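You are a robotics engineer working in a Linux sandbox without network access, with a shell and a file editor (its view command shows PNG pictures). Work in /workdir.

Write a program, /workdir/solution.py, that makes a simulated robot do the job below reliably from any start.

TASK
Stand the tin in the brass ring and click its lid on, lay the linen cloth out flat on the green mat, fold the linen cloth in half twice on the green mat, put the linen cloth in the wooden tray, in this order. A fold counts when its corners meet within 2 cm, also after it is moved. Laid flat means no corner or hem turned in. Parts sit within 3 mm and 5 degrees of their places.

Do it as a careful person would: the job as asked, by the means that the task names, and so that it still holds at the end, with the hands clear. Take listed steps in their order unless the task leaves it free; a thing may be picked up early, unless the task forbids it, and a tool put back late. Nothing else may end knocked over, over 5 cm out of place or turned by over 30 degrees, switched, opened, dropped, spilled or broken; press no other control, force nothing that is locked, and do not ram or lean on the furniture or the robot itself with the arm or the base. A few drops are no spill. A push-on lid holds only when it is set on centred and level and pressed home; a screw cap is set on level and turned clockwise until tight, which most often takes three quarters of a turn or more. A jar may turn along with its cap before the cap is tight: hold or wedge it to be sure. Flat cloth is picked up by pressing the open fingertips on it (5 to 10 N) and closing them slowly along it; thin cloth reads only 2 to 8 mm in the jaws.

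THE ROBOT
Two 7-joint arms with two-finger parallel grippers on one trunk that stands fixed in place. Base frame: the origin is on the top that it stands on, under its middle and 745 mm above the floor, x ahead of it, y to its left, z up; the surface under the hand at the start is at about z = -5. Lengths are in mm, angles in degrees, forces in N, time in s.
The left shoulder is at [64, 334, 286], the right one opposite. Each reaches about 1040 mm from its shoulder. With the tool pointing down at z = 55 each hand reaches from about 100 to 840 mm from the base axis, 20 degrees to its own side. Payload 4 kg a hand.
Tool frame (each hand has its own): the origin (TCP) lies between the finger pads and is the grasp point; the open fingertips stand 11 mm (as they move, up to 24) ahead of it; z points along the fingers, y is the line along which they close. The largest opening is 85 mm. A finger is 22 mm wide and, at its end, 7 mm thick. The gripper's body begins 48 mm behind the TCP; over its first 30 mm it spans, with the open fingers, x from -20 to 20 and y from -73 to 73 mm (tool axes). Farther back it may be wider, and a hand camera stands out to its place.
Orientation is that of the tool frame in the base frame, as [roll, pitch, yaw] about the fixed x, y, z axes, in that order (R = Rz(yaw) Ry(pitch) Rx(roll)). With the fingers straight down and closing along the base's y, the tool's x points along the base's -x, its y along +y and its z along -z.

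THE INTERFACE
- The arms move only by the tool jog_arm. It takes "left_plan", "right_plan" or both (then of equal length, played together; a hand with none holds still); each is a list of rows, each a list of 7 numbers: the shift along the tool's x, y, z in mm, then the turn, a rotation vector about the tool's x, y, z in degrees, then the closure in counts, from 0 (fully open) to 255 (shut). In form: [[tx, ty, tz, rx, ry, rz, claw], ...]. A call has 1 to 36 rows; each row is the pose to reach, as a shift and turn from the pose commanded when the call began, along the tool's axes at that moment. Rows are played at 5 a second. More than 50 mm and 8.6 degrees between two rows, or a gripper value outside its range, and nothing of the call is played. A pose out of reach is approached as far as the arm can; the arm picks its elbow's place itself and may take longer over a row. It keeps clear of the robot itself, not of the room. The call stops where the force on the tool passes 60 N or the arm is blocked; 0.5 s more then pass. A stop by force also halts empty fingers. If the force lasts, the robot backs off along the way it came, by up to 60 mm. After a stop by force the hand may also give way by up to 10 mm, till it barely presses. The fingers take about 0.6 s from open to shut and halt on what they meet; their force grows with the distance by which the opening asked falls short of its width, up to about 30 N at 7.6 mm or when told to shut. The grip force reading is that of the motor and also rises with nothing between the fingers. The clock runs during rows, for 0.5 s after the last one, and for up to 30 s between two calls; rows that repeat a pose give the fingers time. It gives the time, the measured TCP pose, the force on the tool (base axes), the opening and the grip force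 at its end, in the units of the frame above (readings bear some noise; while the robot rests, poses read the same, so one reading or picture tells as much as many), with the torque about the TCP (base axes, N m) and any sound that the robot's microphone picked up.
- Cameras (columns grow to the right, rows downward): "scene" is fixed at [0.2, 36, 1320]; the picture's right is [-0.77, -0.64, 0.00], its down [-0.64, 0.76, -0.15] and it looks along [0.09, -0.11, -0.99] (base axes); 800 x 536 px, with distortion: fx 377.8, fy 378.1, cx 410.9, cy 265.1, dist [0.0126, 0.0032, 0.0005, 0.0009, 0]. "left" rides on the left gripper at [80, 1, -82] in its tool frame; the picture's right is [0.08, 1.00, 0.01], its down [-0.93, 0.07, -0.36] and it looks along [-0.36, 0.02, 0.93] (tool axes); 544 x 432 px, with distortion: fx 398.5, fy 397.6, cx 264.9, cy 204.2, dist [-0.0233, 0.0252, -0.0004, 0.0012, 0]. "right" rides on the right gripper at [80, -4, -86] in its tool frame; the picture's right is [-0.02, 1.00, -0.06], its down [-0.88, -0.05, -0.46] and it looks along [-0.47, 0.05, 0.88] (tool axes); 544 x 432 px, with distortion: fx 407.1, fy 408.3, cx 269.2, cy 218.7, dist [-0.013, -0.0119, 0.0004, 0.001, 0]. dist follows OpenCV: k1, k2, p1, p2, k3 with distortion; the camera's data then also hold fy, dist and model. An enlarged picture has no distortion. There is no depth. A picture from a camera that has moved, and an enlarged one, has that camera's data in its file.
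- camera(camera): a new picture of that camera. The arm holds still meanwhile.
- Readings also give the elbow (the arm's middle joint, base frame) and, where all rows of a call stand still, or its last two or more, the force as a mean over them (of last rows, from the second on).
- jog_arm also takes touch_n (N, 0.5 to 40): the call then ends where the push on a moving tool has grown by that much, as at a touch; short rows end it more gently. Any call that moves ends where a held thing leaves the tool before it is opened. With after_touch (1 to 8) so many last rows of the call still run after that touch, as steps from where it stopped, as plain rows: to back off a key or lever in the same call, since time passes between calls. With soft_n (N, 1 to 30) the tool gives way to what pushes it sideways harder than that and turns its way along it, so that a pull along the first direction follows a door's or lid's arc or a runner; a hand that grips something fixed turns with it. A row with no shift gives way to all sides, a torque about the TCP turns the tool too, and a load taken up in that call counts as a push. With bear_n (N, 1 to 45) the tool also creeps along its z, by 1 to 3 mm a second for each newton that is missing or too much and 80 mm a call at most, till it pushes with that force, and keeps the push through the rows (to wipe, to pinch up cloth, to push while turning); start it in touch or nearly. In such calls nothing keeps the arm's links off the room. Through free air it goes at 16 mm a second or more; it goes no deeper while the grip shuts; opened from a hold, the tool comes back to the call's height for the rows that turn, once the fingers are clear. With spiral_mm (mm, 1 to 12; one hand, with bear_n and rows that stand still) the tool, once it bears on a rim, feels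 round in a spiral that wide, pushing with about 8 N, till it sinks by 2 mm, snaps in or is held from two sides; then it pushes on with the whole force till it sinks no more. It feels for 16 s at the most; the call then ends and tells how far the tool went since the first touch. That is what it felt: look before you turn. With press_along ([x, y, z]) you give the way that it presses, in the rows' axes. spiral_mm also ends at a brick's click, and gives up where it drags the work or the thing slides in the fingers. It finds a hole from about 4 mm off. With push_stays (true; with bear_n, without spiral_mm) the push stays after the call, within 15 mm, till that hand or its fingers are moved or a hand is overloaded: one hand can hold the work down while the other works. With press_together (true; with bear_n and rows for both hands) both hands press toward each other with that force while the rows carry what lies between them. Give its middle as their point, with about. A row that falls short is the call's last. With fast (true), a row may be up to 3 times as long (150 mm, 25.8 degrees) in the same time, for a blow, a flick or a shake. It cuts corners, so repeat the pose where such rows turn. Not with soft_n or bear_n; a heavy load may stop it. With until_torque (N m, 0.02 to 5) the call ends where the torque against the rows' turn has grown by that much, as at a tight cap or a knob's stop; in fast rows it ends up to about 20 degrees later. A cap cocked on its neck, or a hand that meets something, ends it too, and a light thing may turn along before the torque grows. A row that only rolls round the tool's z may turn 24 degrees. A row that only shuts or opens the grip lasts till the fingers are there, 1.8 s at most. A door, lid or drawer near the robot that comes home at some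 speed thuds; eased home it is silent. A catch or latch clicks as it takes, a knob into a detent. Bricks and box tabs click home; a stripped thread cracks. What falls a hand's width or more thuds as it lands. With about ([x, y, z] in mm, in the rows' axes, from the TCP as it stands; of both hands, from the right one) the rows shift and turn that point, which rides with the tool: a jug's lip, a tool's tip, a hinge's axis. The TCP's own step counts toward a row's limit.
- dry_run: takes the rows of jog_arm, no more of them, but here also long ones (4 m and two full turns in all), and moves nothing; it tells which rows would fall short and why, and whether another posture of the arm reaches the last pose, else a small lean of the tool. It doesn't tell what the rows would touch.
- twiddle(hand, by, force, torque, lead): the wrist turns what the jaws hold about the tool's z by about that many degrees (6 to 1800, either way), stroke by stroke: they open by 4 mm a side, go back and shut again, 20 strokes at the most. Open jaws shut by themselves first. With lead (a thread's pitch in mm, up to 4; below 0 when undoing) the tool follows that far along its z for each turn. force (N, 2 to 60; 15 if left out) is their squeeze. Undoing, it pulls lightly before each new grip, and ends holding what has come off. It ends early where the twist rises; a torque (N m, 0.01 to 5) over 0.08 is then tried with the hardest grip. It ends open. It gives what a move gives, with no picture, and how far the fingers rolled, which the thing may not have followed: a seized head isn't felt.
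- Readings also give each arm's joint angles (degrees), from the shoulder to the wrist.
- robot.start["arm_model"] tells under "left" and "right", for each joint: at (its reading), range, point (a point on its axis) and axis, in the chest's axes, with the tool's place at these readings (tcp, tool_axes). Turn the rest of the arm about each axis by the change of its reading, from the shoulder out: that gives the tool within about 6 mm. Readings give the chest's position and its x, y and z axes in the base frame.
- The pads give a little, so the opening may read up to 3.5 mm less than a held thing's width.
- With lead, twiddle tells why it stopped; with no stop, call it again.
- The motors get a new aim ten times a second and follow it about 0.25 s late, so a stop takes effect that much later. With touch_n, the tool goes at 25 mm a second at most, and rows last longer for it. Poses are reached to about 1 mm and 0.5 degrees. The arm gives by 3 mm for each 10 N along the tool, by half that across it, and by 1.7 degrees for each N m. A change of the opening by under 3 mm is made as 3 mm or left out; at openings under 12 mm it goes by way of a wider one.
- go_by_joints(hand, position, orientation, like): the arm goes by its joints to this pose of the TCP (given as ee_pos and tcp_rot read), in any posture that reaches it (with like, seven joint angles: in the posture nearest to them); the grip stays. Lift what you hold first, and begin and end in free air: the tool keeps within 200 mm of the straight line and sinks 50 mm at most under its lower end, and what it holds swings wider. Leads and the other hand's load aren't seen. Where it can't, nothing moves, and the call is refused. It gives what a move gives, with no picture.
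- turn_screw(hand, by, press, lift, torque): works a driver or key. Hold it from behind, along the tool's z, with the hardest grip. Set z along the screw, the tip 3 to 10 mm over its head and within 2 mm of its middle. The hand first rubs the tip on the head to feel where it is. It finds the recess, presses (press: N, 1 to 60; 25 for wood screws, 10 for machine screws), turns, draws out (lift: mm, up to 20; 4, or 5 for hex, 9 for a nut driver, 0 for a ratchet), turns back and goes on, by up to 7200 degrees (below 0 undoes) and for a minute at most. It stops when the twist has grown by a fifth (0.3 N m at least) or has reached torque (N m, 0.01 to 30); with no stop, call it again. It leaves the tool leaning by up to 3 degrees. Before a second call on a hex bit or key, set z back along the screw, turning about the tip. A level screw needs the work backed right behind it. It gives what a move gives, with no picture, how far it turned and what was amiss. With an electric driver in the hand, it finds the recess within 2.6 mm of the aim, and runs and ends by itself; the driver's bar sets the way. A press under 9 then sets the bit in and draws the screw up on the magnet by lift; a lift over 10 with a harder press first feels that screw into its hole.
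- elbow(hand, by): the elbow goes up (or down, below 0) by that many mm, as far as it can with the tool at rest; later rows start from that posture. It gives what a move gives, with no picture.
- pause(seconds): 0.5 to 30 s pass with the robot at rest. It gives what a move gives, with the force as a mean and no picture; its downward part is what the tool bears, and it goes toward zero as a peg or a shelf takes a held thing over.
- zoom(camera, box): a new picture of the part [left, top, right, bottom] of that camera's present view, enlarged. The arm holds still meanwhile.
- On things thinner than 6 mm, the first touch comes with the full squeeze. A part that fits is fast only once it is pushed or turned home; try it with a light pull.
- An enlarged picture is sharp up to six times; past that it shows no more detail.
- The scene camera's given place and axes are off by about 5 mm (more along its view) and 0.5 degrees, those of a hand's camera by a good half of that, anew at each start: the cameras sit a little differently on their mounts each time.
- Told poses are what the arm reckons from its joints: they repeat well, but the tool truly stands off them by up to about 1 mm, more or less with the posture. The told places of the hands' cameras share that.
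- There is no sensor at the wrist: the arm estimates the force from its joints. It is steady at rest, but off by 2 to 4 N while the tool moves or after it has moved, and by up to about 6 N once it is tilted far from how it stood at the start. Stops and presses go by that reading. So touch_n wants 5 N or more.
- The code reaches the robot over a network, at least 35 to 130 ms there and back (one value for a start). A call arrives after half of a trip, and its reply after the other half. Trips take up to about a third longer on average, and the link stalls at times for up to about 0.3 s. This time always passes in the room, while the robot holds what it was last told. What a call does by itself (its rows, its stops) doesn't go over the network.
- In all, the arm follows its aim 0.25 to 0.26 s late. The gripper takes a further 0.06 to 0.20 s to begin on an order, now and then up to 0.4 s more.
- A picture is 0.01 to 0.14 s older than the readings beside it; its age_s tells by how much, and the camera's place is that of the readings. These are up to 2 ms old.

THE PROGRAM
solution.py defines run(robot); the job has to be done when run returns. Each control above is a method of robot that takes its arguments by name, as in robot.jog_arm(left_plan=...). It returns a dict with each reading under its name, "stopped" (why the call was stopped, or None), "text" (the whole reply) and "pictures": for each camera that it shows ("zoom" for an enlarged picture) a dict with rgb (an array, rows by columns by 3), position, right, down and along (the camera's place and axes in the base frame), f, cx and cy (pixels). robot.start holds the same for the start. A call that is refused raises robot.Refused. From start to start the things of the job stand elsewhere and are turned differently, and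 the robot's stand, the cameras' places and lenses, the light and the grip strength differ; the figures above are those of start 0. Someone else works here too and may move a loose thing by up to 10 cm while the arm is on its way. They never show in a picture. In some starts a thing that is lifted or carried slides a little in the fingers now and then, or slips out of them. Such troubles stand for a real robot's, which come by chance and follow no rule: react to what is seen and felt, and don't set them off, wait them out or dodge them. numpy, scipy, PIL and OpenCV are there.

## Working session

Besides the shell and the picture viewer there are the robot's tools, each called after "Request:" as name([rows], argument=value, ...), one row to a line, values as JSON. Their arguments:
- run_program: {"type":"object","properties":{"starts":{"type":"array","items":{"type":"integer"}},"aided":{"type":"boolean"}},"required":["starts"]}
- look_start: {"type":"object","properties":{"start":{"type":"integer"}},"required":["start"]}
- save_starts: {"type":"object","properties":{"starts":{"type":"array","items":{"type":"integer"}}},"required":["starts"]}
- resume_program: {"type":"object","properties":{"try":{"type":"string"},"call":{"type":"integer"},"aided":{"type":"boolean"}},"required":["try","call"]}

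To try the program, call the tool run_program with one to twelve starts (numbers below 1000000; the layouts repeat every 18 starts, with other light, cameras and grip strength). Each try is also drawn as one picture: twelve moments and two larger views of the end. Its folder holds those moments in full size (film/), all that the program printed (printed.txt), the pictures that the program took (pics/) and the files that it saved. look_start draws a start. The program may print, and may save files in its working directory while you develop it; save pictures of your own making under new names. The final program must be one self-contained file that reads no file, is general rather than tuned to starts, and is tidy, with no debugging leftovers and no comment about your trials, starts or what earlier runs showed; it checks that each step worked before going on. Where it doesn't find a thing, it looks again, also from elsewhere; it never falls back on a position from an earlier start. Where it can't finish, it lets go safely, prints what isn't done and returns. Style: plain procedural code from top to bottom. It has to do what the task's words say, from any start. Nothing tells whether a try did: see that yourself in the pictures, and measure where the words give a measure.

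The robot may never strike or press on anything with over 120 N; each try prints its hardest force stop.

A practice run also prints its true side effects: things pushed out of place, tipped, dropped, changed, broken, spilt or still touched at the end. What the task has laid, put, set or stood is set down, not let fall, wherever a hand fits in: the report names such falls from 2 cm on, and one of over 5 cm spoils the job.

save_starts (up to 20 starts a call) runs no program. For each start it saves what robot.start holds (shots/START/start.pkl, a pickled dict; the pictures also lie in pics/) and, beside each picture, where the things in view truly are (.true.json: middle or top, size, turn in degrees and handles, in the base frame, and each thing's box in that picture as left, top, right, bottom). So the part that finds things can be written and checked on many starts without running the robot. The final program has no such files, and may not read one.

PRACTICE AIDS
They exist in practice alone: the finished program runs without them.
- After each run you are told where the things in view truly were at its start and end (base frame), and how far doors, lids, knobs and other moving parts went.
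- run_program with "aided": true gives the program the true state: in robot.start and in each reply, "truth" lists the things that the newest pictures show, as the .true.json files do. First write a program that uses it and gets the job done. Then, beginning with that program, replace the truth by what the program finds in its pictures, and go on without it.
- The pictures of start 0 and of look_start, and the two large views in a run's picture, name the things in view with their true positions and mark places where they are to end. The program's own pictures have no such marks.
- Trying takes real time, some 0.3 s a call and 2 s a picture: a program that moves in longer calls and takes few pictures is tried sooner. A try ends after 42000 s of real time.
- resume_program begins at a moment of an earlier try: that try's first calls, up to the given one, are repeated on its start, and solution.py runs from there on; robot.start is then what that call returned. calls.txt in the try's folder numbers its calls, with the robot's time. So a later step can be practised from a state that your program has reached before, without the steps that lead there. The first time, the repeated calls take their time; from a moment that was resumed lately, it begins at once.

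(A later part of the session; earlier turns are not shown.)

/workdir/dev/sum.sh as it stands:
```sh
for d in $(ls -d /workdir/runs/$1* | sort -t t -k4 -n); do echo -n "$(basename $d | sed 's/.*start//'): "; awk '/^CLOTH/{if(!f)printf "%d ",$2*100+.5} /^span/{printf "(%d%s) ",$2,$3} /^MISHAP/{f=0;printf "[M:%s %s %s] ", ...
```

Request:
run_program(starts=[145,148,162,165,167,168,170,172,174,175,177,179], aided=true)

```text
start 145: the program ran to its end; ended at 2525 s after 976 calls; force stops 0; side effects: none; picture: runs/078_start145/film.png
truly, at the start (base frame, mm): wooden tray middle [588.0, -295.0, 5.0], turned 134.0 degrees; wax tin middle [569.0, -322.0, 15.0], turned 134.0 degrees; tin lid middle [515.0, -250.0, 5.0], turned 134.0 degrees; linen cloth middle [436.0, -510.0, 15.0], its own corners [[452.0, -484.0, -7.0], [451.0, -386.0, -3.0], [346.0, -565.0, -7.0], [467.0, -601.0, 3.0]], 27% lying open; green mat top [59.0, -36.0, -7.0], turned 134.0 degrees; wooden tray top [559.0, -265.0, -1.0], turned 134.0 degrees; letter i block middle [555.0, -537.0, 4.0], turned 110.0 degrees; spring quoin middle [434.0, -676.0, 10.0], turned 157.0 degrees; metal furniture bar middle [499.0, -657.0, 3.0], turned 127.0 degrees; wooden reglet middle [590.0, -638.0, 3.0], turned 151.0 degrees; star block middle [653.0, -540.0, 3.0], turned 112.0 degrees
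truly, at the end (base frame, mm): wooden tray middle [592.0, -298.0, 5.0], turned 134.0 degrees; wax tin middle [657.0, -396.0, 15.0], turned 134.0 degrees; tin lid middle [657.0, -396.0, 27.0], turned 134.0 degrees; linen cloth middle [568.0, -258.0, 1.0], its own corners [[578.0, -149.0, 1.0], [567.0, -142.0, 2.0], [569.0, -152.0, 3.0], [576.0, -148.0, -1.0]], 26% lying open; green mat top [59.0, -36.0, -7.0], turned 134.0 degrees; wooden tray top [563.0, -269.0, -1.0], turned 134.0 degrees; letter i block middle [555.0, -537.0, 4.0], turned 110.0 degrees; star block middle [653.0, -540.0, 3.0], turned 112.0 degrees; wooden reglet middle [590.0, -638.0, 3.0], turned 151.0 degrees; metal furniture bar middle [499.0, -657.0, 3.0], turned 127.0 degrees

start 148: the program ran to its end; ended at 855 s after 352 calls; force stops 0; side effects: none; picture: runs/078_start148/film.png
truly, at the start (base frame, mm): wooden tray middle [644.0, -445.0, 6.0], turned 128.0 degrees; wax tin middle [623.0, -469.0, 16.0], turned 128.0 degrees; tin lid middle [576.0, -392.0, 6.0], turned 128.0 degrees; linen cloth middle [450.0, -635.0, 16.0], its own corners [[475.0, -615.0, -6.0], [486.0, -520.0, 1.0], [343.0, -680.0, -6.0], [489.0, -713.0, -6.0]], 25% lying open; green mat top [128.0, -130.0, -6.0], turned 129.0 degrees; wooden tray top [619.0, -413.0, 0.0], turned 128.0 degrees; letter i block middle [558.0, -634.0, 5.0], turned 102.0 degrees; metal furniture bar middle [517.0, -777.0, 4.0], turned 118.0 degrees; star block middle [663.0, -690.0, 4.0], turned 137.0 degrees; spring quoin middle [460.0, -862.0, 10.0], turned 130.0 degrees; wooden reglet middle [627.0, -798.0, 4.0], turned 130.0 degrees; letter b block middle [721.0, -819.0, 5.0], turned 104.0 degrees
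truly, at the end (base frame, mm): wooden tray middle [644.0, -445.0, 6.0], turned 128.0 degrees; wax tin middle [698.0, -548.0, 16.0], turned 128.0 degrees; tin lid middle [698.0, -548.0, 28.0], turned 110.0 degrees; linen cloth middle [629.0, -406.0, 2.0], its own corners [[637.0, -294.0, 2.0], [648.0, -295.0, 1.0], [642.0, -298.0, 0.0], [642.0, -300.0, 3.0]], 26% lying open; green mat top [128.0, -130.0, -6.0], turned 129.0 degrees; wooden tray top [619.0, -413.0, 0.0], turned 128.0 degrees; letter i block middle [558.0, -634.0, 5.0], turned 102.0 degrees; star block middle [663.0, -690.0, 4.0], turned 137.0 degrees; metal furniture bar middle [517.0, -777.0, 4.0], turned 118.0 degrees; wooden reglet middle [627.0, -798.0, 4.0], turned 130.0 degrees

start 162: the program ran to its end; ended at 1615 s after 651 calls; force stops 0; side effects: none; picture: runs/078_start162/film.png
truly, at the start (base frame, mm): wooden tray middle [666.0, -292.0, 7.0], turned 144.0 degrees; wax tin middle [653.0, -318.0, 16.0], turned 144.0 degrees; tin lid middle [590.0, -261.0, 7.0], turned 144.0 degrees; linen cloth middle [444.0, -433.0, 14.0], its own corners [[457.0, -403.0, -5.0], [445.0, -303.0, 8.0], [365.0, -499.0, -5.0], [478.0, -511.0, -5.0]], 28% lying open; green mat top [101.0, -75.0, -5.0], turned 139.0 degrees; wooden tray top [635.0, -269.0, 1.0], turned 144.0 degrees; letter i block middle [655.0, -537.0, 6.0], turned 164.0 degrees; wooden reglet middle [666.0, -614.0, 6.0], turned 139.0 degrees; spring quoin middle [606.0, -728.0, 12.0], turned 87.0 degrees; metal furniture bar middle [660.0, -664.0, 6.0], turned 141.0 degrees
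truly, at the end (base frame, mm): wooden tray middle [665.0, -288.0, 7.0], turned 143.0 degrees; wax tin middle [739.0, -369.0, 16.0], turned 144.0 degrees; tin lid middle [739.0, -369.0, 27.0], turned 143.0 degrees; linen cloth middle [643.0, -249.0, 4.0], its own corners [[630.0, -138.0, 4.0], [634.0, -138.0, 3.0], [633.0, -140.0, 1.0], [624.0, -143.0, 5.0]], 25% lying open; green mat top [101.0, -75.0, -5.0], turned 139.0 degrees; wooden tray top [635.0, -265.0, 1.0], turned 143.0 degrees; star block middle [728.0, -530.0, 6.0], turned 172.0 degrees; wooden reglet middle [666.0, -614.0, 6.0], turned 139.0 degrees; letter b block middle [808.0, -588.0, 6.0], turned 155.0 degrees; metal furniture bar middle [660.0, -664.0, 6.0], turned 141.0 degrees

start 165: the program ran to its end; ended at 944 s after 385 calls; force stops 0; side effects: linen on the floor; picture: runs/078_start165/film.png
truly, at the start (base frame, mm): wooden tray middle [683.0, -161.0, 8.0], turned 149.0 degrees; wax tin middle [672.0, -189.0, 17.0], turned 149.0 degrees; tin lid middle [604.0, -136.0, 8.0], turned 149.0 degrees; linen cloth middle [493.0, -361.0, 17.0], its own corners [[508.0, -340.0, -4.0], [500.0, -236.0, 10.0], [395.0, -400.0, -4.0], [558.0, -458.0, -4.0]], 27% lying open; green mat top [123.0, -26.0, -4.0], turned 145.0 degrees; wooden tray top [650.0, -141.0, 2.0], turned 149.0 degrees; letter i block middle [726.0, -385.0, 7.0], turned 137.0 degrees; wooden reglet middle [724.0, -490.0, 5.0], turned 164.0 degrees
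truly, at the end (base frame, mm): wooden tray middle [683.0, -161.0, 8.0], turned 149.0 degrees; wax tin middle [765.0, -234.0, 17.0], turned 149.0 degrees; tin lid middle [765.0, -234.0, 29.0], turned 148.0 degrees; linen cloth middle [525.0, 174.0, -736.0], its own corners [[359.0, 248.0, -744.0], [638.0, 132.0, -744.0], [629.0, 43.0, -744.0], [400.0, 216.0, -734.0]], 25% lying open; green mat top [123.0, -26.0, -4.0], turned 145.0 degrees; wooden tray top [650.0, -141.0, 2.0], turned 149.0 degrees; wooden reglet middle [724.0, -490.0, 5.0], turned 164.0 degrees; letter i block middle [726.0, -385.0, 7.0], turned 137.0 degrees; star block middle [781.0, -446.0, 7.0], turned 145.0 degrees; metal furniture bar middle [745.0, -566.0, 6.0], turned 147.0 degrees; spring quoin middle [674.0, -645.0, 13.0], turned 141.0 degrees
Stopped: the cloth was not found. Not done: laying the cloth flat, folding it twice and putting it in the tray.

start 167: the program ran to its end; ended at 3333 s after 1351 calls; force stops 0; side effects: none; picture: runs/078_start167/film.png
truly, at the start (base frame, mm): wooden tray middle [606.0, -463.0, 4.0], turned 131.0 degrees; wax tin middle [588.0, -484.0, 12.0], turned 131.0 degrees; tin lid middle [543.0, -418.0, 4.0], turned 131.0 degrees; linen cloth middle [386.0, -656.0, 11.0], its own corners [[420.0, -635.0, -7.0], [411.0, -532.0, 19.0], [271.0, -677.0, -7.0], [414.0, -756.0, -7.0]], 27% lying open; wooden tray top [583.0, -436.0, -1.0], turned 131.0 degrees; letter i block middle [561.0, -643.0, 5.0], turned 159.0 degrees; wooden reglet middle [545.0, -733.0, 3.0], turned 156.0 degrees; star block middle [664.0, -702.0, 5.0], turned 172.0 degrees
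truly, at the end (base frame, mm): wooden tray middle [606.0, -463.0, 4.0], turned 131.0 degrees; wax tin middle [659.0, -551.0, 12.0], turned 131.0 degrees; tin lid middle [659.0, -551.0, 23.0], turned 131.0 degrees; linen cloth middle [599.0, -432.0, 4.0], its own corners [[599.0, -327.0, -1.0], [604.0, -329.0, 1.0], [589.0, -318.0, 2.0], [595.0, -322.0, 9.0]], 25% lying open; green mat top [107.0, -165.0, -7.0], turned 130.0 degrees; wooden tray top [583.0, -436.0, -1.0], turned 131.0 degrees; letter i block middle [561.0, -643.0, 5.0], turned 159.0 degrees; star block middle [664.0, -702.0, 5.0], turned 172.0 degrees; wooden reglet middle [545.0, -733.0, 3.0], turned 156.0 degrees; letter b block middle [696.0, -769.0, 5.0], turned 106.0 degrees; metal furniture bar middle [556.0, -835.0, 3.0], turned 139.0 degrees

start 168: the program ran to its end; ended at 2505 s after 994 calls; force stops 0; side effects: none; picture: runs/078_start168/film.png
truly, at the start (base frame, mm): wooden tray middle [743.0, -280.0, 4.0], turned 138.0 degrees; wax tin middle [726.0, -307.0, 13.0], turned 138.0 degrees; tin lid middle [669.0, -240.0, 4.0], turned 138.0 degrees; linen cloth middle [573.0, -529.0, 10.0], its own corners [[606.0, -514.0, -8.0], [633.0, -403.0, 8.0], [483.0, -568.0, -8.0], [584.0, -673.0, -8.0]], 30% lying open; green mat top [176.0, -103.0, -8.0], turned 142.0 degrees; wooden tray top [714.0, -254.0, -2.0], turned 138.0 degrees; letter i block middle [749.0, -516.0, 4.0], turned 172.0 degrees; wooden reglet middle [749.0, -591.0, 2.0], turned 148.0 degrees; spring quoin middle [683.0, -696.0, 9.0], turned 113.0 degrees; star block middle [806.0, -513.0, 4.0], turned -166.0 degrees; metal furniture bar middle [756.0, -660.0, 2.0], turned 150.0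 degrees
truly, at the end (base frame, mm): wooden tray middle [743.0, -280.0, 4.0], turned 138.0 degrees; wax tin middle [810.0, -370.0, 13.0], turned 138.0 degrees; tin lid middle [810.0, -370.0, 26.0], turned 135.0 degrees; linen cloth middle [708.0, -247.0, 0.0], its own corners [[721.0, -134.0, 1.0], [719.0, -142.0, 0.0], [709.0, -139.0, 2.0], [715.0, -130.0, 0.0]], 27% lying open; green mat top [176.0, -103.0, -8.0], turned 142.0 degrees; wooden tray top [714.0, -254.0, -2.0], turned 138.0 degrees; letter i block middle [749.0, -516.0, 4.0], turned 172.0 degrees; star block middle [806.0, -513.0, 4.0], turned -166.0 degrees; wooden reglet middle [749.0, -591.0, 2.0], turned 148.0 degrees

start 170: the program ran to its end; ended at 4381 s after 1830 calls; force stops 0; side effects: none; picture: runs/078_start170/film.png
truly, at the start (base frame, mm): wooden tray middle [542.0, -462.0, 7.0], turned 127.0 degrees; wax tin middle [521.0, -484.0, 16.0], turned 127.0 degrees; tin lid middle [478.0, -411.0, 7.0], turned 127.0 degrees; linen cloth middle [301.0, -586.0, 16.0], its own corners [[329.0, -569.0, -4.0], [347.0, -467.0, 3.0], [199.0, -608.0, -4.0], [257.0, -715.0, -4.0]], 31% lying open; green mat top [81.0, -131.0, -5.0], turned 123.0 degrees; wooden tray top [518.0, -432.0, 2.0], turned 127.0 degrees; letter i block middle [512.0, -685.0, 6.0], turned 83.0 degrees; star block middle [597.0, -746.0, 8.0], turned 101.0 degrees; wooden reglet middle [528.0, -824.0, 6.0], turned 87.0 degrees; metal furniture bar middle [440.0, -854.0, 5.0], turned 121.0 degrees; spring quoin middle [370.0, -851.0, 12.0], turned 109.0 degrees; letter b block middle [624.0, -810.0, 7.0], turned 102.0 degrees
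truly, at the end (base frame, mm): wooden tray middle [542.0, -462.0, 7.0], turned 127.0 degrees; wax tin middle [592.0, -560.0, 16.0], turned 127.0 degrees; tin lid middle [592.0, -560.0, 28.0], turned 127.0 degrees; linen cloth middle [319.0, -206.0, -2.0], its own corners [[277.0, -428.0, -1.0], [546.0, -246.0, -1.0], [356.0, 19.0, 0.0], [91.0, -170.0, -4.0]], 95% lying open; green mat top [81.0, -131.0, -5.0], turned 123.0 degrees; wooden tray top [519.0, -432.0, 2.0], turned 127.0 degrees; letter i block middle [512.0, -685.0, 6.0], turned 83.0 degrees

start 172: the program ran to its end; ended at 2864 s after 1075 calls; force stops 0; side effects: none; picture: runs/078_start172/film.png
truly, at the start (base frame, mm): wooden tray middle [495.0, -425.0, 12.0], turned 128.0 degrees; wax tin middle [474.0, -448.0, 21.0], turned 128.0 degrees; tin lid middle [428.0, -372.0, 12.0], turned 128.0 degrees; linen cloth middle [252.0, -601.0, 22.0], its own corners [[280.0, -612.0, 0.0], [328.0, -510.0, 14.0], [151.0, -623.0, 0.0], [274.0, -681.0, 0.0]], 23% lying open; green mat top [24.0, -88.0, -1.0], turned 123.0 degrees; wooden tray top [471.0, -393.0, 6.0], turned 128.0 degrees; letter i block middle [406.0, -661.0, 11.0], turned 155.0 degrees; star block middle [502.0, -705.0, 11.0], turned 101.0 degrees; wooden reglet middle [387.0, -721.0, 9.0], turned 147.0 degrees; spring quoin middle [308.0, -780.0, 17.0], turned 109.0 degrees; metal furniture bar middle [406.0, -821.0, 9.0], turned 116.0 degrees; letter b block middle [507.0, -820.0, 12.0], turned 145.0 degrees
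truly, at the end (base frame, mm): wooden tray middle [496.0, -426.0, 12.0], turned 128.0 degrees; wax tin middle [548.0, -527.0, 21.0], turned 129.0 degrees; tin lid middle [548.0, -527.0, 33.0], turned 128.0 degrees; linen cloth middle [494.0, -383.0, 11.0], its own corners [[495.0, -271.0, 12.0], [499.0, -283.0, 8.0], [504.0, -281.0, 9.0], [491.0, -263.0, 9.0]], 26% lying open; green mat top [24.0, -88.0, -1.0], turned 123.0 degrees; wooden tray top [472.0, -395.0, 6.0], turned 128.0 degrees; letter i block middle [406.0, -661.0, 11.0], turned 155.0 degrees; star block middle [502.0, -705.0, 11.0], turned 101.0 degrees; wooden reglet middle [387.0, -721.0, 9.0], turned 147.0 degrees

start 174: the program ran to its end; ended at 796 s after 304 calls; force stops 0; side effects: none; picture: runs/078_start174/film.png
truly, at the start (base frame, mm): wooden tray middle [540.0, -444.0, 5.0], turned 124.0 degrees; wax tin middle [518.0, -465.0, 14.0], turned 124.0 degrees; tin lid middle [478.0, -388.0, 5.0], turned 124.0 degrees; linen cloth middle [331.0, -637.0, 13.0], its own corners [[353.0, -601.0, -6.0], [351.0, -508.0, 10.0], [254.0, -707.0, 6.0], [360.0, -739.0, -6.0]], 28% lying open; green mat top [35.0, -116.0, -7.0], turned 128.0 degrees; wooden tray top [518.0, -412.0, -1.0], turned 124.0 degrees; letter i block middle [470.0, -654.0, 5.0], turned 130.0 degrees; star block middle [573.0, -693.0, 6.0], turned 163.0 degrees; metal furniture bar middle [431.0, -726.0, 3.0], turned 118.0 degrees; wooden reglet middle [504.0, -770.0, 3.0], turned 115.0 degrees; letter b block middle [584.0, -816.0, 5.0], turned 138.0 degrees; spring quoin middle [419.0, -870.0, 10.0], turned 138.0 degrees
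truly, at the end (base frame, mm): wooden tray middle [540.0, -444.0, 5.0], turned 124.0 degrees; wax tin middle [585.0, -545.0, 14.0], turned 124.0 degrees; tin lid middle [585.0, -545.0, 26.0], turned 124.0 degrees; linen cloth middle [537.0, -408.0, 3.0], its own corners [[551.0, -293.0, 6.0], [549.0, -297.0, 8.0], [560.0, -306.0, 0.0], [559.0, -301.0, 6.0]], 27% lying open; green mat top [35.0, -116.0, -7.0], turned 128.0 degrees; wooden tray top [519.0, -412.0, -1.0], turned 124.0 degrees; letter i block middle [470.0, -654.0, 5.0], turned 130.0 degrees; star block middle [573.0, -693.0, 6.0], turned 163.0 degrees; metal furniture bar middle [431.0, -726.0, 3.0], turned 118.0 degrees; wooden reglet middle [504.0, -770.0, 3.0], turned 115.0 degrees

start 175: the program ran to its end; ended at 4141 s after 1692 calls; force stops 0; side effects: none; picture: runs/078_start175/film.png
truly, at the start (base frame, mm): wooden tray middle [533.0, -450.0, 11.0], turned 120.0 degrees; wax tin middle [508.0, -470.0, 21.0], turned 120.0 degrees; tin lid middle [472.0, -388.0, 11.0], turned 120.0 degrees; linen cloth middle [267.0, -613.0, 18.0], its own corners [[292.0, -585.0, -1.0], [297.0, -495.0, 13.0], [195.0, -688.0, -1.0], [305.0, -673.0, -1.0]], 26% lying open; green mat top [61.0, -109.0, -1.0], turned 123.0 degrees; wooden tray top [512.0, -415.0, 5.0], turned 120.0 degrees; letter i block middle [490.0, -692.0, 10.0], turned 132.0 degrees; star block middle [572.0, -707.0, 10.0], turned 111.0 degrees; wooden reglet middle [451.0, -752.0, 8.0], turned 112.0 degrees
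truly, at the end (base frame, mm): wooden tray middle [533.0, -451.0, 11.0], turned 120.0 degrees; wax tin middle [572.0, -559.0, 21.0], turned 121.0 degrees; tin lid middle [572.0, -559.0, 33.0], turned 120.0 degrees; linen cloth middle [311.0, -171.0, 9.0], its own corners [[233.0, -32.0, 4.0], [244.0, -52.0, -1.0], [349.0, -167.0, 4.0], [356.0, -181.0, 4.0]], 32% lying open; green mat top [61.0, -109.0, -1.0], turned 123.0 degrees; wooden tray top [513.0, -416.0, 5.0], turned 120.0 degrees

start 177: the program ran to its end; ended at 1357 s after 562 calls; force stops 0; side effects: none; picture: runs/078_start177/film.png
truly, at the start (base frame, mm): wooden tray middle [689.0, -278.0, 6.0], turned 140.0 degrees; wax tin middle [674.0, -304.0, 15.0], turned 140.0 degrees; tin lid middle [615.0, -241.0, 6.0], turned 140.0 degrees; linen cloth middle [447.0, -466.0, 15.0], its own corners [[473.0, -452.0, -5.0], [467.0, -355.0, -5.0], [338.0, -500.0, -5.0], [482.0, -579.0, -5.0]], 28% lying open; green mat top [127.0, -68.0, -6.0], turned 138.0 degrees; wooden tray top [660.0, -253.0, 0.0], turned 140.0 degrees; letter i block middle [668.0, -491.0, 6.0], turned 109.0 degrees; wooden reglet middle [663.0, -578.0, 5.0], turned 124.0 degrees; spring quoin middle [591.0, -729.0, 10.0], turned 157.0 degrees; star block middle [744.0, -535.0, 5.0], turned 113.0 degrees; metal furniture bar middle [677.0, -705.0, 4.0], turned 110.0 degrees
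truly, at the end (base frame, mm): wooden tray middle [689.0, -278.0, 6.0], turned 140.0 degrees; wax tin middle [761.0, -364.0, 15.0], turned 140.0 degrees; tin lid middle [761.0, -364.0, 27.0], turned 139.0 degrees; linen cloth middle [667.0, -245.0, 5.0], its own corners [[657.0, -131.0, 9.0], [661.0, -141.0, 13.0], [662.0, -140.0, 1.0], [663.0, -134.0, 9.0]], 26% lying open; green mat top [127.0, -68.0, -6.0], turned 138.0 degrees; wooden tray top [660.0, -253.0, 0.0], turned 140.0 degrees; star block middle [744.0, -535.0, 5.0], turned 113.0 degrees; wooden reglet middle [663.0, -578.0, 5.0], turned 124.0 degrees; letter b block middle [824.0, -578.0, 5.0], turned 149.0 degrees

start 179: the program ran to its end; ended at 1351 s after 565 calls; force stops 0; side effects: none; picture: runs/078_start179/film.png
truly, at the start (base frame, mm): wooden tray middle [558.0, -339.0, 8.0], turned 97.0 degrees; wax tin middle [530.0, -347.0, 16.0], turned 97.0 degrees; tin lid middle [529.0, -266.0, 8.0], turned 97.0 degrees; linen cloth middle [250.0, -366.0, 13.0], its own corners [[288.0, -373.0, -3.0], [365.0, -292.0, 9.0], [125.0, -330.0, -3.0], [171.0, -448.0, -3.0]], 29% lying open; green mat top [240.0, 153.0, -4.0], turned 102.0 degrees; wooden tray top [553.0, -303.0, 2.0], turned 97.0 degrees; star block middle [501.0, -634.0, 8.0], turned 142.0 degrees; letter i block middle [409.0, -547.0, 8.0], turned 110.0 degrees; letter b block middle [437.0, -705.0, 7.0], turned 108.0 degrees; wooden reglet middle [385.0, -665.0, 6.0], turned 86.0 degrees; metal furniture bar middle [311.0, -607.0, 6.0], turned 95.0 degrees; spring quoin middle [230.0, -630.0, 12.0], turned 75.0 degrees; type chase middle [454.0, -876.0, 7.0], turned 91.0 degrees
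truly, at the end (base frame, mm): wooden tray middle [558.0, -338.0, 8.0], turned 97.0 degrees; wax tin middle [552.0, -443.0, 16.0], turned 97.0 degrees; tin lid middle [552.0, -443.0, 27.0], turned 97.0 degrees; linen cloth middle [561.0, -296.0, 4.0], its own corners [[636.0, -217.0, 2.0], [630.0, -214.0, 5.0], [637.0, -211.0, 4.0], [637.0, -212.0, 3.0]], 26% lying open; green mat top [240.0, 153.0, -4.0], turned 102.0 degrees; wooden tray top [553.0, -302.0, 2.0], turned 97.0 degrees; letter i block middle [409.0, -547.0, 8.0], turned 110.0 degrees; star block middle [501.0, -634.0, 8.0], turned 142.0 degrees; metal furniture bar middle [311.0, -607.0, 6.0], turned 95.0 degrees; wooden reglet middle [385.0, -665.0, 6.0], turned 86.0 degrees
```

```bash
cd /workdir; cp -r src src_078; cd dev; sh sum.sh 078; python3 t24.py 078
```

```text
145: tin spiral lid  27 F 35 [M:fingers got cloth] 36 (253g) 82 (296O) 80 PB 100 s{unreachable} s97 s{unreachable} s97 s97 (316O) 80 PB 100 s{unreachable} s100 s{unreachable} s100 (301I) 99 s{unreachable} s{unreachable} s98 s98 (309O) 81 PB 100 s98 s98 FOLD1 {[2 2] w10 b11 G18} [M:folded cloth's meet] 49 PI 48 (303g) 35 (311g) 87 s88 s89 s{unreachable} s89 s90 q88 q88 (300O) 80 PB 100 PB 100 s99 s99 s{unreachable} q100 FOLD1 {[2 2] w3 b3 G28} FOLD2 {[4 0 -7 3] w7 b7 G38} [M:folded cloth's meet] 26 (163g) 60 [M:fingers got cloth] 61 (350g) 46 (274g) 44 (291g) 81 (299O) 81 PB 99 s99 s100 q98 PB 100 FOLD1 {[1 1] w3 b4 G10} FOLD2 {[4 -3 -6 4] w2 b3 G18} {[-4 4] w1 b3 G19} TRAY {[-5 -3 -3 4] w2 b3 G13} t=2524 rt=3731
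148: tin lid SLIP lid  25 F 37 (378g) 38 [M:cloth slipped hand] 36 (225g) 64 (310O) 76 PB 98 s98 s{unreachable} s99 PB 100 q99 FOLD1 {[-2 2] w5 b5 G12} FOLD2 {[1 -7 0 4] w4 b6 G11} {[0 0] w2 b4 G11} TRAY {[-2 -2 -4 -1] w5 b5 G11} t=854 rt=1296
162: tin spiral lid  28 F 37 (396g) 47 (252g) 54 (242g) 54 (215g) 71 (270g) 83 (300I) 97 s98 FOLD1 {[-26 3] w6 b6 G11} [M:folded cloth's meet] 47 PI 44 (306g) 81 (304O) 78 PB 96 s97 s97 s95 s96 q94 (308I) 93 s94 s{unreachable} s93 s94 q91 s91 s93 q92 (305I) 98 FOLD1 {[-1 1] w3 b3 G6} FOLD2 {[1 -3 -4 3] w2 b4 G10} {[-3 0] w2 b2 G13} TRAY {[-6 -1 -0 -2] w2 b4 G11} t=1614 rt=2550
165: tin lid  27 F 33 (204g) 72 (296O) 79 PB 99 s100 s100 s100 FOLD1 {[1 1] w3 b4 G6} [M:cloth slipped hand] 26 (286g) 27 (298g) 38 (283g) 34 (279g) 39 (202g) 69 (295O) 25 <<GiveUp: the cloth was not found>> t=944 rt=1644
167: tin lid  27 F 39 (254g) 74 (294O) 80 PB 95 s{unreachable} s96 s95 q96 PB 97 q97 FOLD1 {[-1 1] w3 b2 G13} FOLD2 {[5 1 8 4] w3 b5 G20} [M:folded cloth's meet] 26 (177g) 69 (299g) 73 (310O) 77 PB 95 FOLD1 {[-0 -3] w4 b5 G5} FOLD2 {[5 9 2 6] w13 b11 G19} [M:folded cloth's meet] 25 (154g) 33 (254g) 50 (311O) 72 PB 80 (304O) 68 PB 82 (302I) 79 (317I) 72 (312O) 69 PB 86 s{unreachable} s87 s{unreachable} s85 s{unreachable} s86 s86 (306I) 80 (306O) 72 PB 87 s{unreachable} s{unreachable} s89 s87 q87 (306I) 80 (307O) 73 PB 89 s{unreachable} s{unreachable} s88 s88 SH 85 (303I) 79 (307O) 72 PB 88 s{unreachable} s{unreachable} s87 s88 q89 (305I) 79 (311O) 73 PB 87 s{unreachable} s{unreachable} s89 s88 SH 40 (248g) 63 (318O) 75 PB 93 s{unreachable} s{unreachable} s93 s93 s93 s{unreachable} q95 q95 q95 (304I) 97 s96 PB 96 s95 q97 q97 q97 FOLD1 {[-6 -1] w5 b2 G10} FOLD2 {[2 3 5 5] w5 b5 G19} {[6 4] w5 b5 G19} TRAY {[-0 2 -5 -1] w3 b3 G19} t=3332 rt=4905
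168: tin lid  30 F 38 (320g) 41 (275g) 64 (251g) 70 (274g) 84 s84 s91 s96 s96 s96 (306I) 97 FOLD1 {[0 0] w5 b4 G9} [M:cloth slipped hand] 31 [M:fingers got cloth] 32 (314g) 44 (297g) 44 (282g) 37 (234g) 57 (256g) 53 (245g) 62 (267g) 80 (309O) 81 PB 99 PB 99 q99 q100 q99 FOLD1 {[2 -0] w3 b3 G13} [M:cloth slipped hand] 33 (297g) 29 (287g) 54 (287O) 79 PB 94 (306I) 94 s94 s94 s95 s95 (293I) 92 s92 s92 s{unreachable} s93 s92 s93 q94 q94 (312I) 98 s98 FOLD1 {[1 2] w2 b4 G16} FOLD2 {[5 1 0 2] w2 b5 G19} {[-0 4] w2 b3 G15} TRAY {[1 1 -5 4] w2 b4 G13} t=2504 rt=3990
170: tin lid  31 F [M:fingers got cloth] 32 F [M:fingers got cloth] 33 F 40 (285g) 68 (310O) 76 PB 92 s93 s93 s{unreachable} s{unreachable} s{unreachable} s94 (312I) 93 s94 s{unreachable} s95 PB 96 s96 s{unreachable} s96 FOLD1 {[-1 -1] w4 b6 G16} FOLD2 {[10 -2 8 5] w4 b7 G30} [M:folded cloth's meet] 26 SLIP [M:move with stopped] 38 (272g) 75 (314g) 71 (303O) 77 PB 94 s{unreachable} s93 s93 s{unreachable} s91 s92 s92 s{unreachable} q93 q92 q92 (304I) 95 s95 s{unreachable} s95 s94 FOLD1 {[-1 2] w5 b5 G18} FOLD2 {[7 0 4 12] w5 b4 G21} [M:folded cloth's meet] 25 (156g) 38 SLIP [M:cloth was hand] 42 (287g) 35 (324g) 46 (288g) 62 (311O) 67 PB 89 s90 PB 90 s{unreachable} s{unreachable} s89 s90 s{unreachable} q91 s91 (304I) 94 s95 PB 94 s{unreachable} s95 s{unreachable} s93 s{unreachable} q94 q94 FOLD1 {[-3 4] w4 b4 G16} FOLD2 {[5 1 8 12] w7 b7 G23} [M:folded cloth's meet] 26 (185g) 25 (146g) 24 (150g) 23 (179g) 36 (259g) 50 (301I) 56 (299I) 53 (294I) 51 (307g) 93 s92 s94 s{unreachable} s93 s93 s{unreachable} s{unreachable} s92 q93 q94 q94 (296I) 94 s94 s96 s{unreachable} s{unreachable} s95 s94 s95 s{unreachable} (292g) 87 s{unreachable} s91 s93 s95 s{unreachable} s96 s95 s96 (306O) 82 PB 97 s95 s95 s95 s{unreachable} s{unreachable}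 s{unreachable} s95 s95 q<< RuntimeError('dev time limit')>> <<RuntimeError: dev time limit>> t=4380 rt=6001
172: tin spiral lid  23 F 24 (245g) 37 (351g) 45 (272g) 72 (311O) 72 PB 91 s{unreachable} s91 s{unreachable} s{unreachable} s{unreachable} s{unreachable} s{unreachable} (312I) 94 PB 95 s{unreachable} s95 s{unreachable} s{unreachable} s{unreachable} s{unreachable} (306O) 78 PB 95 s{unreachable} s{unreachable} s{unreachable} s96 s{unreachable} s{unreachable} (306I) 96 s{unreachable} s96 s{unreachable} s96 s{unreachable} s{unreachable} (273g) 87 s{unreachable} s{unreachable} s92 s93 s93 REF OOR OOR (301I) 96 s{unreachable} s{unreachable} s{unreachable} q98 s{unreachable} FOLD1 {[-1 2] w2 b5 G15} FOLD2 {[1 -3 8 7] w3 b5 G26} [M:folded cloth's meet] 26 (161g) 76 (308g) 49 (277g) 47 (234g) 47 [M:fingers got cloth] 47 SH 34 (313g) 50 (299O) 79 PB 92 s{unreachable} s{unreachable} s{unreachable} s{unreachable} q93 [M:fingers got cloth] 90 s{unreachable} s{unreachable} s{unreachable} s{unreachable} s{unreachable} s{unreachable} (298I) 93 s94 s{unreachable} s{unreachable} s{unreachable} s{unreachable} (303O) 77 PB 94 s{unreachable} s{unreachable} s94 s{unreachable} s{unreachable} s{unreachable} q94 (300g) 88 (294g) 79 (297O) 78 PB 96 s96 s{unreachable} s{unreachable} s{unreachable} s{unreachable} q96 q96 (313I) 96 PB 98 q98 q97 FOLD1 {[1 1] w2 b3 G9} FOLD2 {[4 -3 4 5] w5 b4 G22} {[5 7] w2 b4 G23} TRAY {[-1 5 -3 5] w4 b3 G22} t=2863 rt=4506
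174: tin lid  28 F 33 SH 36 SH 39 (305g) 63 (270g) 77 (280O) 78 PB 95 s96 s97 FOLD1 {[-3 2] w3 b1 G11} FOLD2 {[5 -1 4 7] w2 b4 G18} {[6 6] w2 b3 G21} TRAY {[1 4 1 5] w2 b2 G17} t=796 rt=1233
175: tin lid  26 F 28 (182g) 29 (263g) 67 (303O) 77 PB 98 s{unreachable} s{unreachable} s98 s99 (310O) 80 PB 100 s{unreachable} s{unreachable} s98 SLIP [M:move with stopped] 41 (365g) 36 [M:fingers got cloth] 37 (305g) 57 (316O) 68 PB 83 PI 59 (299I) 83 (253g) 73 SLIP [M:move with stopped] 35 [M:fingers got cloth] 37 (364g) 48 (288O) 82 PB 94 s94 s95 s95 s{unreachable} s{unreachable} s{unreachable} q97 FOLD1 {[-8 2] w6 b10 G23} [M:folded cloth's meet] 48 PI 43 (265g) 41 (307g) 77 (309I) 80 (256g) 77 (290g) 65 (298O) 71 PB 90 s90 s90 s88 s89 s{unreachable} q89 (312I) 87 s{unreachable} s88 s{unreachable} s{unreachable} s88 s88 q87 PB 88 (296O) 70 PB 87 s87 s88 s87 s88 s{unreachable} s87 s86 q87 q87 (252g) 90 s{unreachable} s{unreachable} s93 PI 66 [M:fingers got cloth] 66 SH 29 (228g) 64 (285O) 78 PB 98 s98 s95 s96 s97 s{unreachable} s{unreachable} (289I) 95 s95 s95 s97 s{unreachable} q99 (307O) 80 PB 99 s99 s98 FOLD1 {[-1 -1] w2 b2 G16} FOLD2 {[6 1 7 -0] w8 b8 G28} [M:folded cloth's meet] 27 (159g) 55 (203g) 75 (298O) 79 PB 98 s98 s98 s{unreachable} FOLD1 {[-3 -6] w4 b9 G13} [M:folded cloth's meet] 49 PI 47 SH << RuntimeError('dev time limit')>> <<RuntimeError: dev time limit>> t=4140 rt=6000
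177: tin lid  28 F 33 [M:fingers got cloth] 35 (252g) 80 (302I) 92 s{unreachable} s93 s93 s93 s93 s95 s95 q98 (310I) 97 s97 s96 q97 q97 q97 FOLD1 {[0 -9] w6 b4 G12} [M:folded cloth's meet] 48 PI 48 (304I) 48 (311I) 95 s95 s95 s{unreachable} FOLD1 {[-3 -9] w4 b3 G11} FOLD2 {[7 3 5 4] w3 b5 G16} {[4 9] w3 b4 G19} TRAY {[2 4 1 6] w2 b4 G13} t=1357 rt=1988
179: tin lid  29 F 35 (206g) 75 (314g) 88 s{unreachable} s88 s{unreachable} s96 s97 s97 (311O) 79 PB 98 s98 s98 q99 FOLD1 {[-1 2] w2 b3 G13} FOLD2 {[6 -7 -4 5] w4 b5 G20} {[-3 5] w3 b4 G19} TRAY {[-10 0 -1 2] w14 b6 G17} [M:folded cloth's meet] 26 F 33 (292g) 57 (296O) 75 PB 96 s95 s{unreachable} s97 s97 s{unreachable} q98 FOLD1 {[-0 -4] w4 b5 G12} FOLD2 {[2 1 -1 5] w3 b5 G10} {[-2 5] w3 b5 G14} TRAY {[-1 -1 -3 -0] w4 b6 G8} t=1351 rt=2081
078/145                                                 2.. 2 w10 b11 t16 G18  |                  the folded cloth's corn
078/145 60,27  24.1,23.5  [-8, -7]   2.0 5.9            2.. 2 w3  b3  t11 G28  |                  -7.. 4 w7  b7  t22 G38  the folded cloth's corn
078/145 60,27  24.7,23.1  [-6, -7]   2.0 2.0 3.3 5.3    1.. 1 w3  b4  t14 G10  |                  -6.. 4 w2  b3  t25 G18  |  -5.. 4 w2  b3  t29 G13  
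078/148 60,31  21.5,19.5  [-5, 6]    2.3 2.0 3.1 4.3   -2.. 2 w5  b5  t14 G12  |                  -7.. 4 w4  b6  t16 G11  |  -4..-1 w5  b5  t19 G11  
078/162                                               -26.. 3 w6  b6  t24 G11  |                  the folded cloth's corn
078/162 60,23  24.7,22.8  [-8, -9]   2.4 2.4 3.6 4.1   -1.. 1 w3  b3  t11 G6   |                  -4.. 3 w2  b4  t20 G10  |  -6.. 0 w2  b4  t26 G11  
078/165 60,12  21.6,25.3  [-2, -5]   2.4 0.0            1.. 1 w3  b4  t13 G6   |                  the cloth slipped out o
078/167 60,38  24.9,25.0  [-3, 2]    2.4 1.9           -1.. 1 w3  b2  t19 G13  |                   1.. 8 w3  b5  t25 G20  the folded cloth's corn
078/167 60,39  22.2,17.1  [1, 3]     2.4 3.6           -3.. 0 w4  b5  t15 G5   |                   2.. 9 w13 b11 t28 G19  the folded cloth's corn
078/167 60,39  26.8,23.4  [-6, -2]   2.4 1.9 3.1 6.0   -6..-1 w5  b2  t18 G10  |                   2.. 5 w5  b5  t24 G19  |  -5.. 2 w3  b3  t34 G19  
078/168 60,17  20.8,28.5  [-12, -10] 2.4 0.0            0.. 0 w5  b4  t8  G9   |                  the cloth slipped out o
078/168 60,17  30.0,28.3  [-13, 0]   1.9 0.0            0.. 2 w3  b3  t9  G13  |                  the cloth slipped out o
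078/168 60,17  18.7,26.8  [-13, -3]  1.9 1.7 2.4 2.9    1.. 2 w2  b4  t15 G16  |                   0.. 5 w2  b5  t20 G19  |  -5.. 4 w2  b4  t21 G13  
078/170 60,41  25.8,24.4  [-3, 1]    1.9 1.9           -1..-1 w4  b6  t23 G16  |                  -2..10 w4  b7  t29 G30  the folded cloth's corn
078/170 60,41  25.6,24.6  [6, 3]     2.4 1.9           -1.. 2 w5  b5  t18 G18  |                   0..12 w5  b4  t24 G21  the folded cloth's corn
078/170 60,41  25.8,28.0  [-4, -2]   2.4 1.9           -3.. 4 w4  b4  t21 G16  |                   1..12 w7  b7  t33 G23  the folded cloth's corn
078/172 60,45  25.6,13.3  [9, -6]    2.2 4.0           -1.. 2 w2  b5  t14 G15  |                  -3.. 8 w3  b5  t31 G26  the folded cloth's corn
078/172 60,44  22.8,25.1  [5, 7]     2.2 3.6 2.9 3.2    1.. 1 w2  b3  t16 G9   |                  -3.. 5 w5  b4  t25 G22  |  -3.. 5 w4  b3  t32 G22  
078/174 60,44  22.2,20.3  [3, -4]    2.0 4.0 3.2 3.6   -3.. 2 w3  b1  t15 G11  |                  -1.. 7 w2  b4  t18 G18  |   1.. 5 w2  b2  t26 G17  
078/175                                                -8.. 2 w6  b10 t20 G23  |                  the folded cloth's corn
078/175 60,42  23.5,22.6  [-10, -8]  1.9 1.9           -1..-1 w2  b2  t18 G16  |                   0.. 7 w8  b8  t14 G28  the folded cloth's corn
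078/175                                                -6..-3 w4  b9  t18 G13  |                  the folded cloth's corn
078/177                                                -9.. 0 w6  b4  t30 G12  |                  the folded cloth's corn
078/177 60,19  21.0,24.1  [-6, 0]    2.5 2.8 3.2 4.0   -9..-3 w4  b3  t29 G11  |                   3.. 7 w3  b5  t28 G16  |   1.. 6 w2  b4  t33 G13  
078/179 45,14  21.8,23.4  [-6, -13]  2.1 2.8 3.2 15.2  -1.. 2 w2  b3  t14 G13  |                  -7.. 6 w4  b5  t22 G20  | -10.. 2 w14 b6  t28 G17  the folded cloth's corn
078/179 45,14  23.3,24.5  [1, -1]    2.8 3.2 3.7 3.2   -4.. 0 w4  b5  t18 G12  |                  -1.. 5 w3  b5  t23 G10  |  -3.. 0 w4  b6  t28 G8   
```

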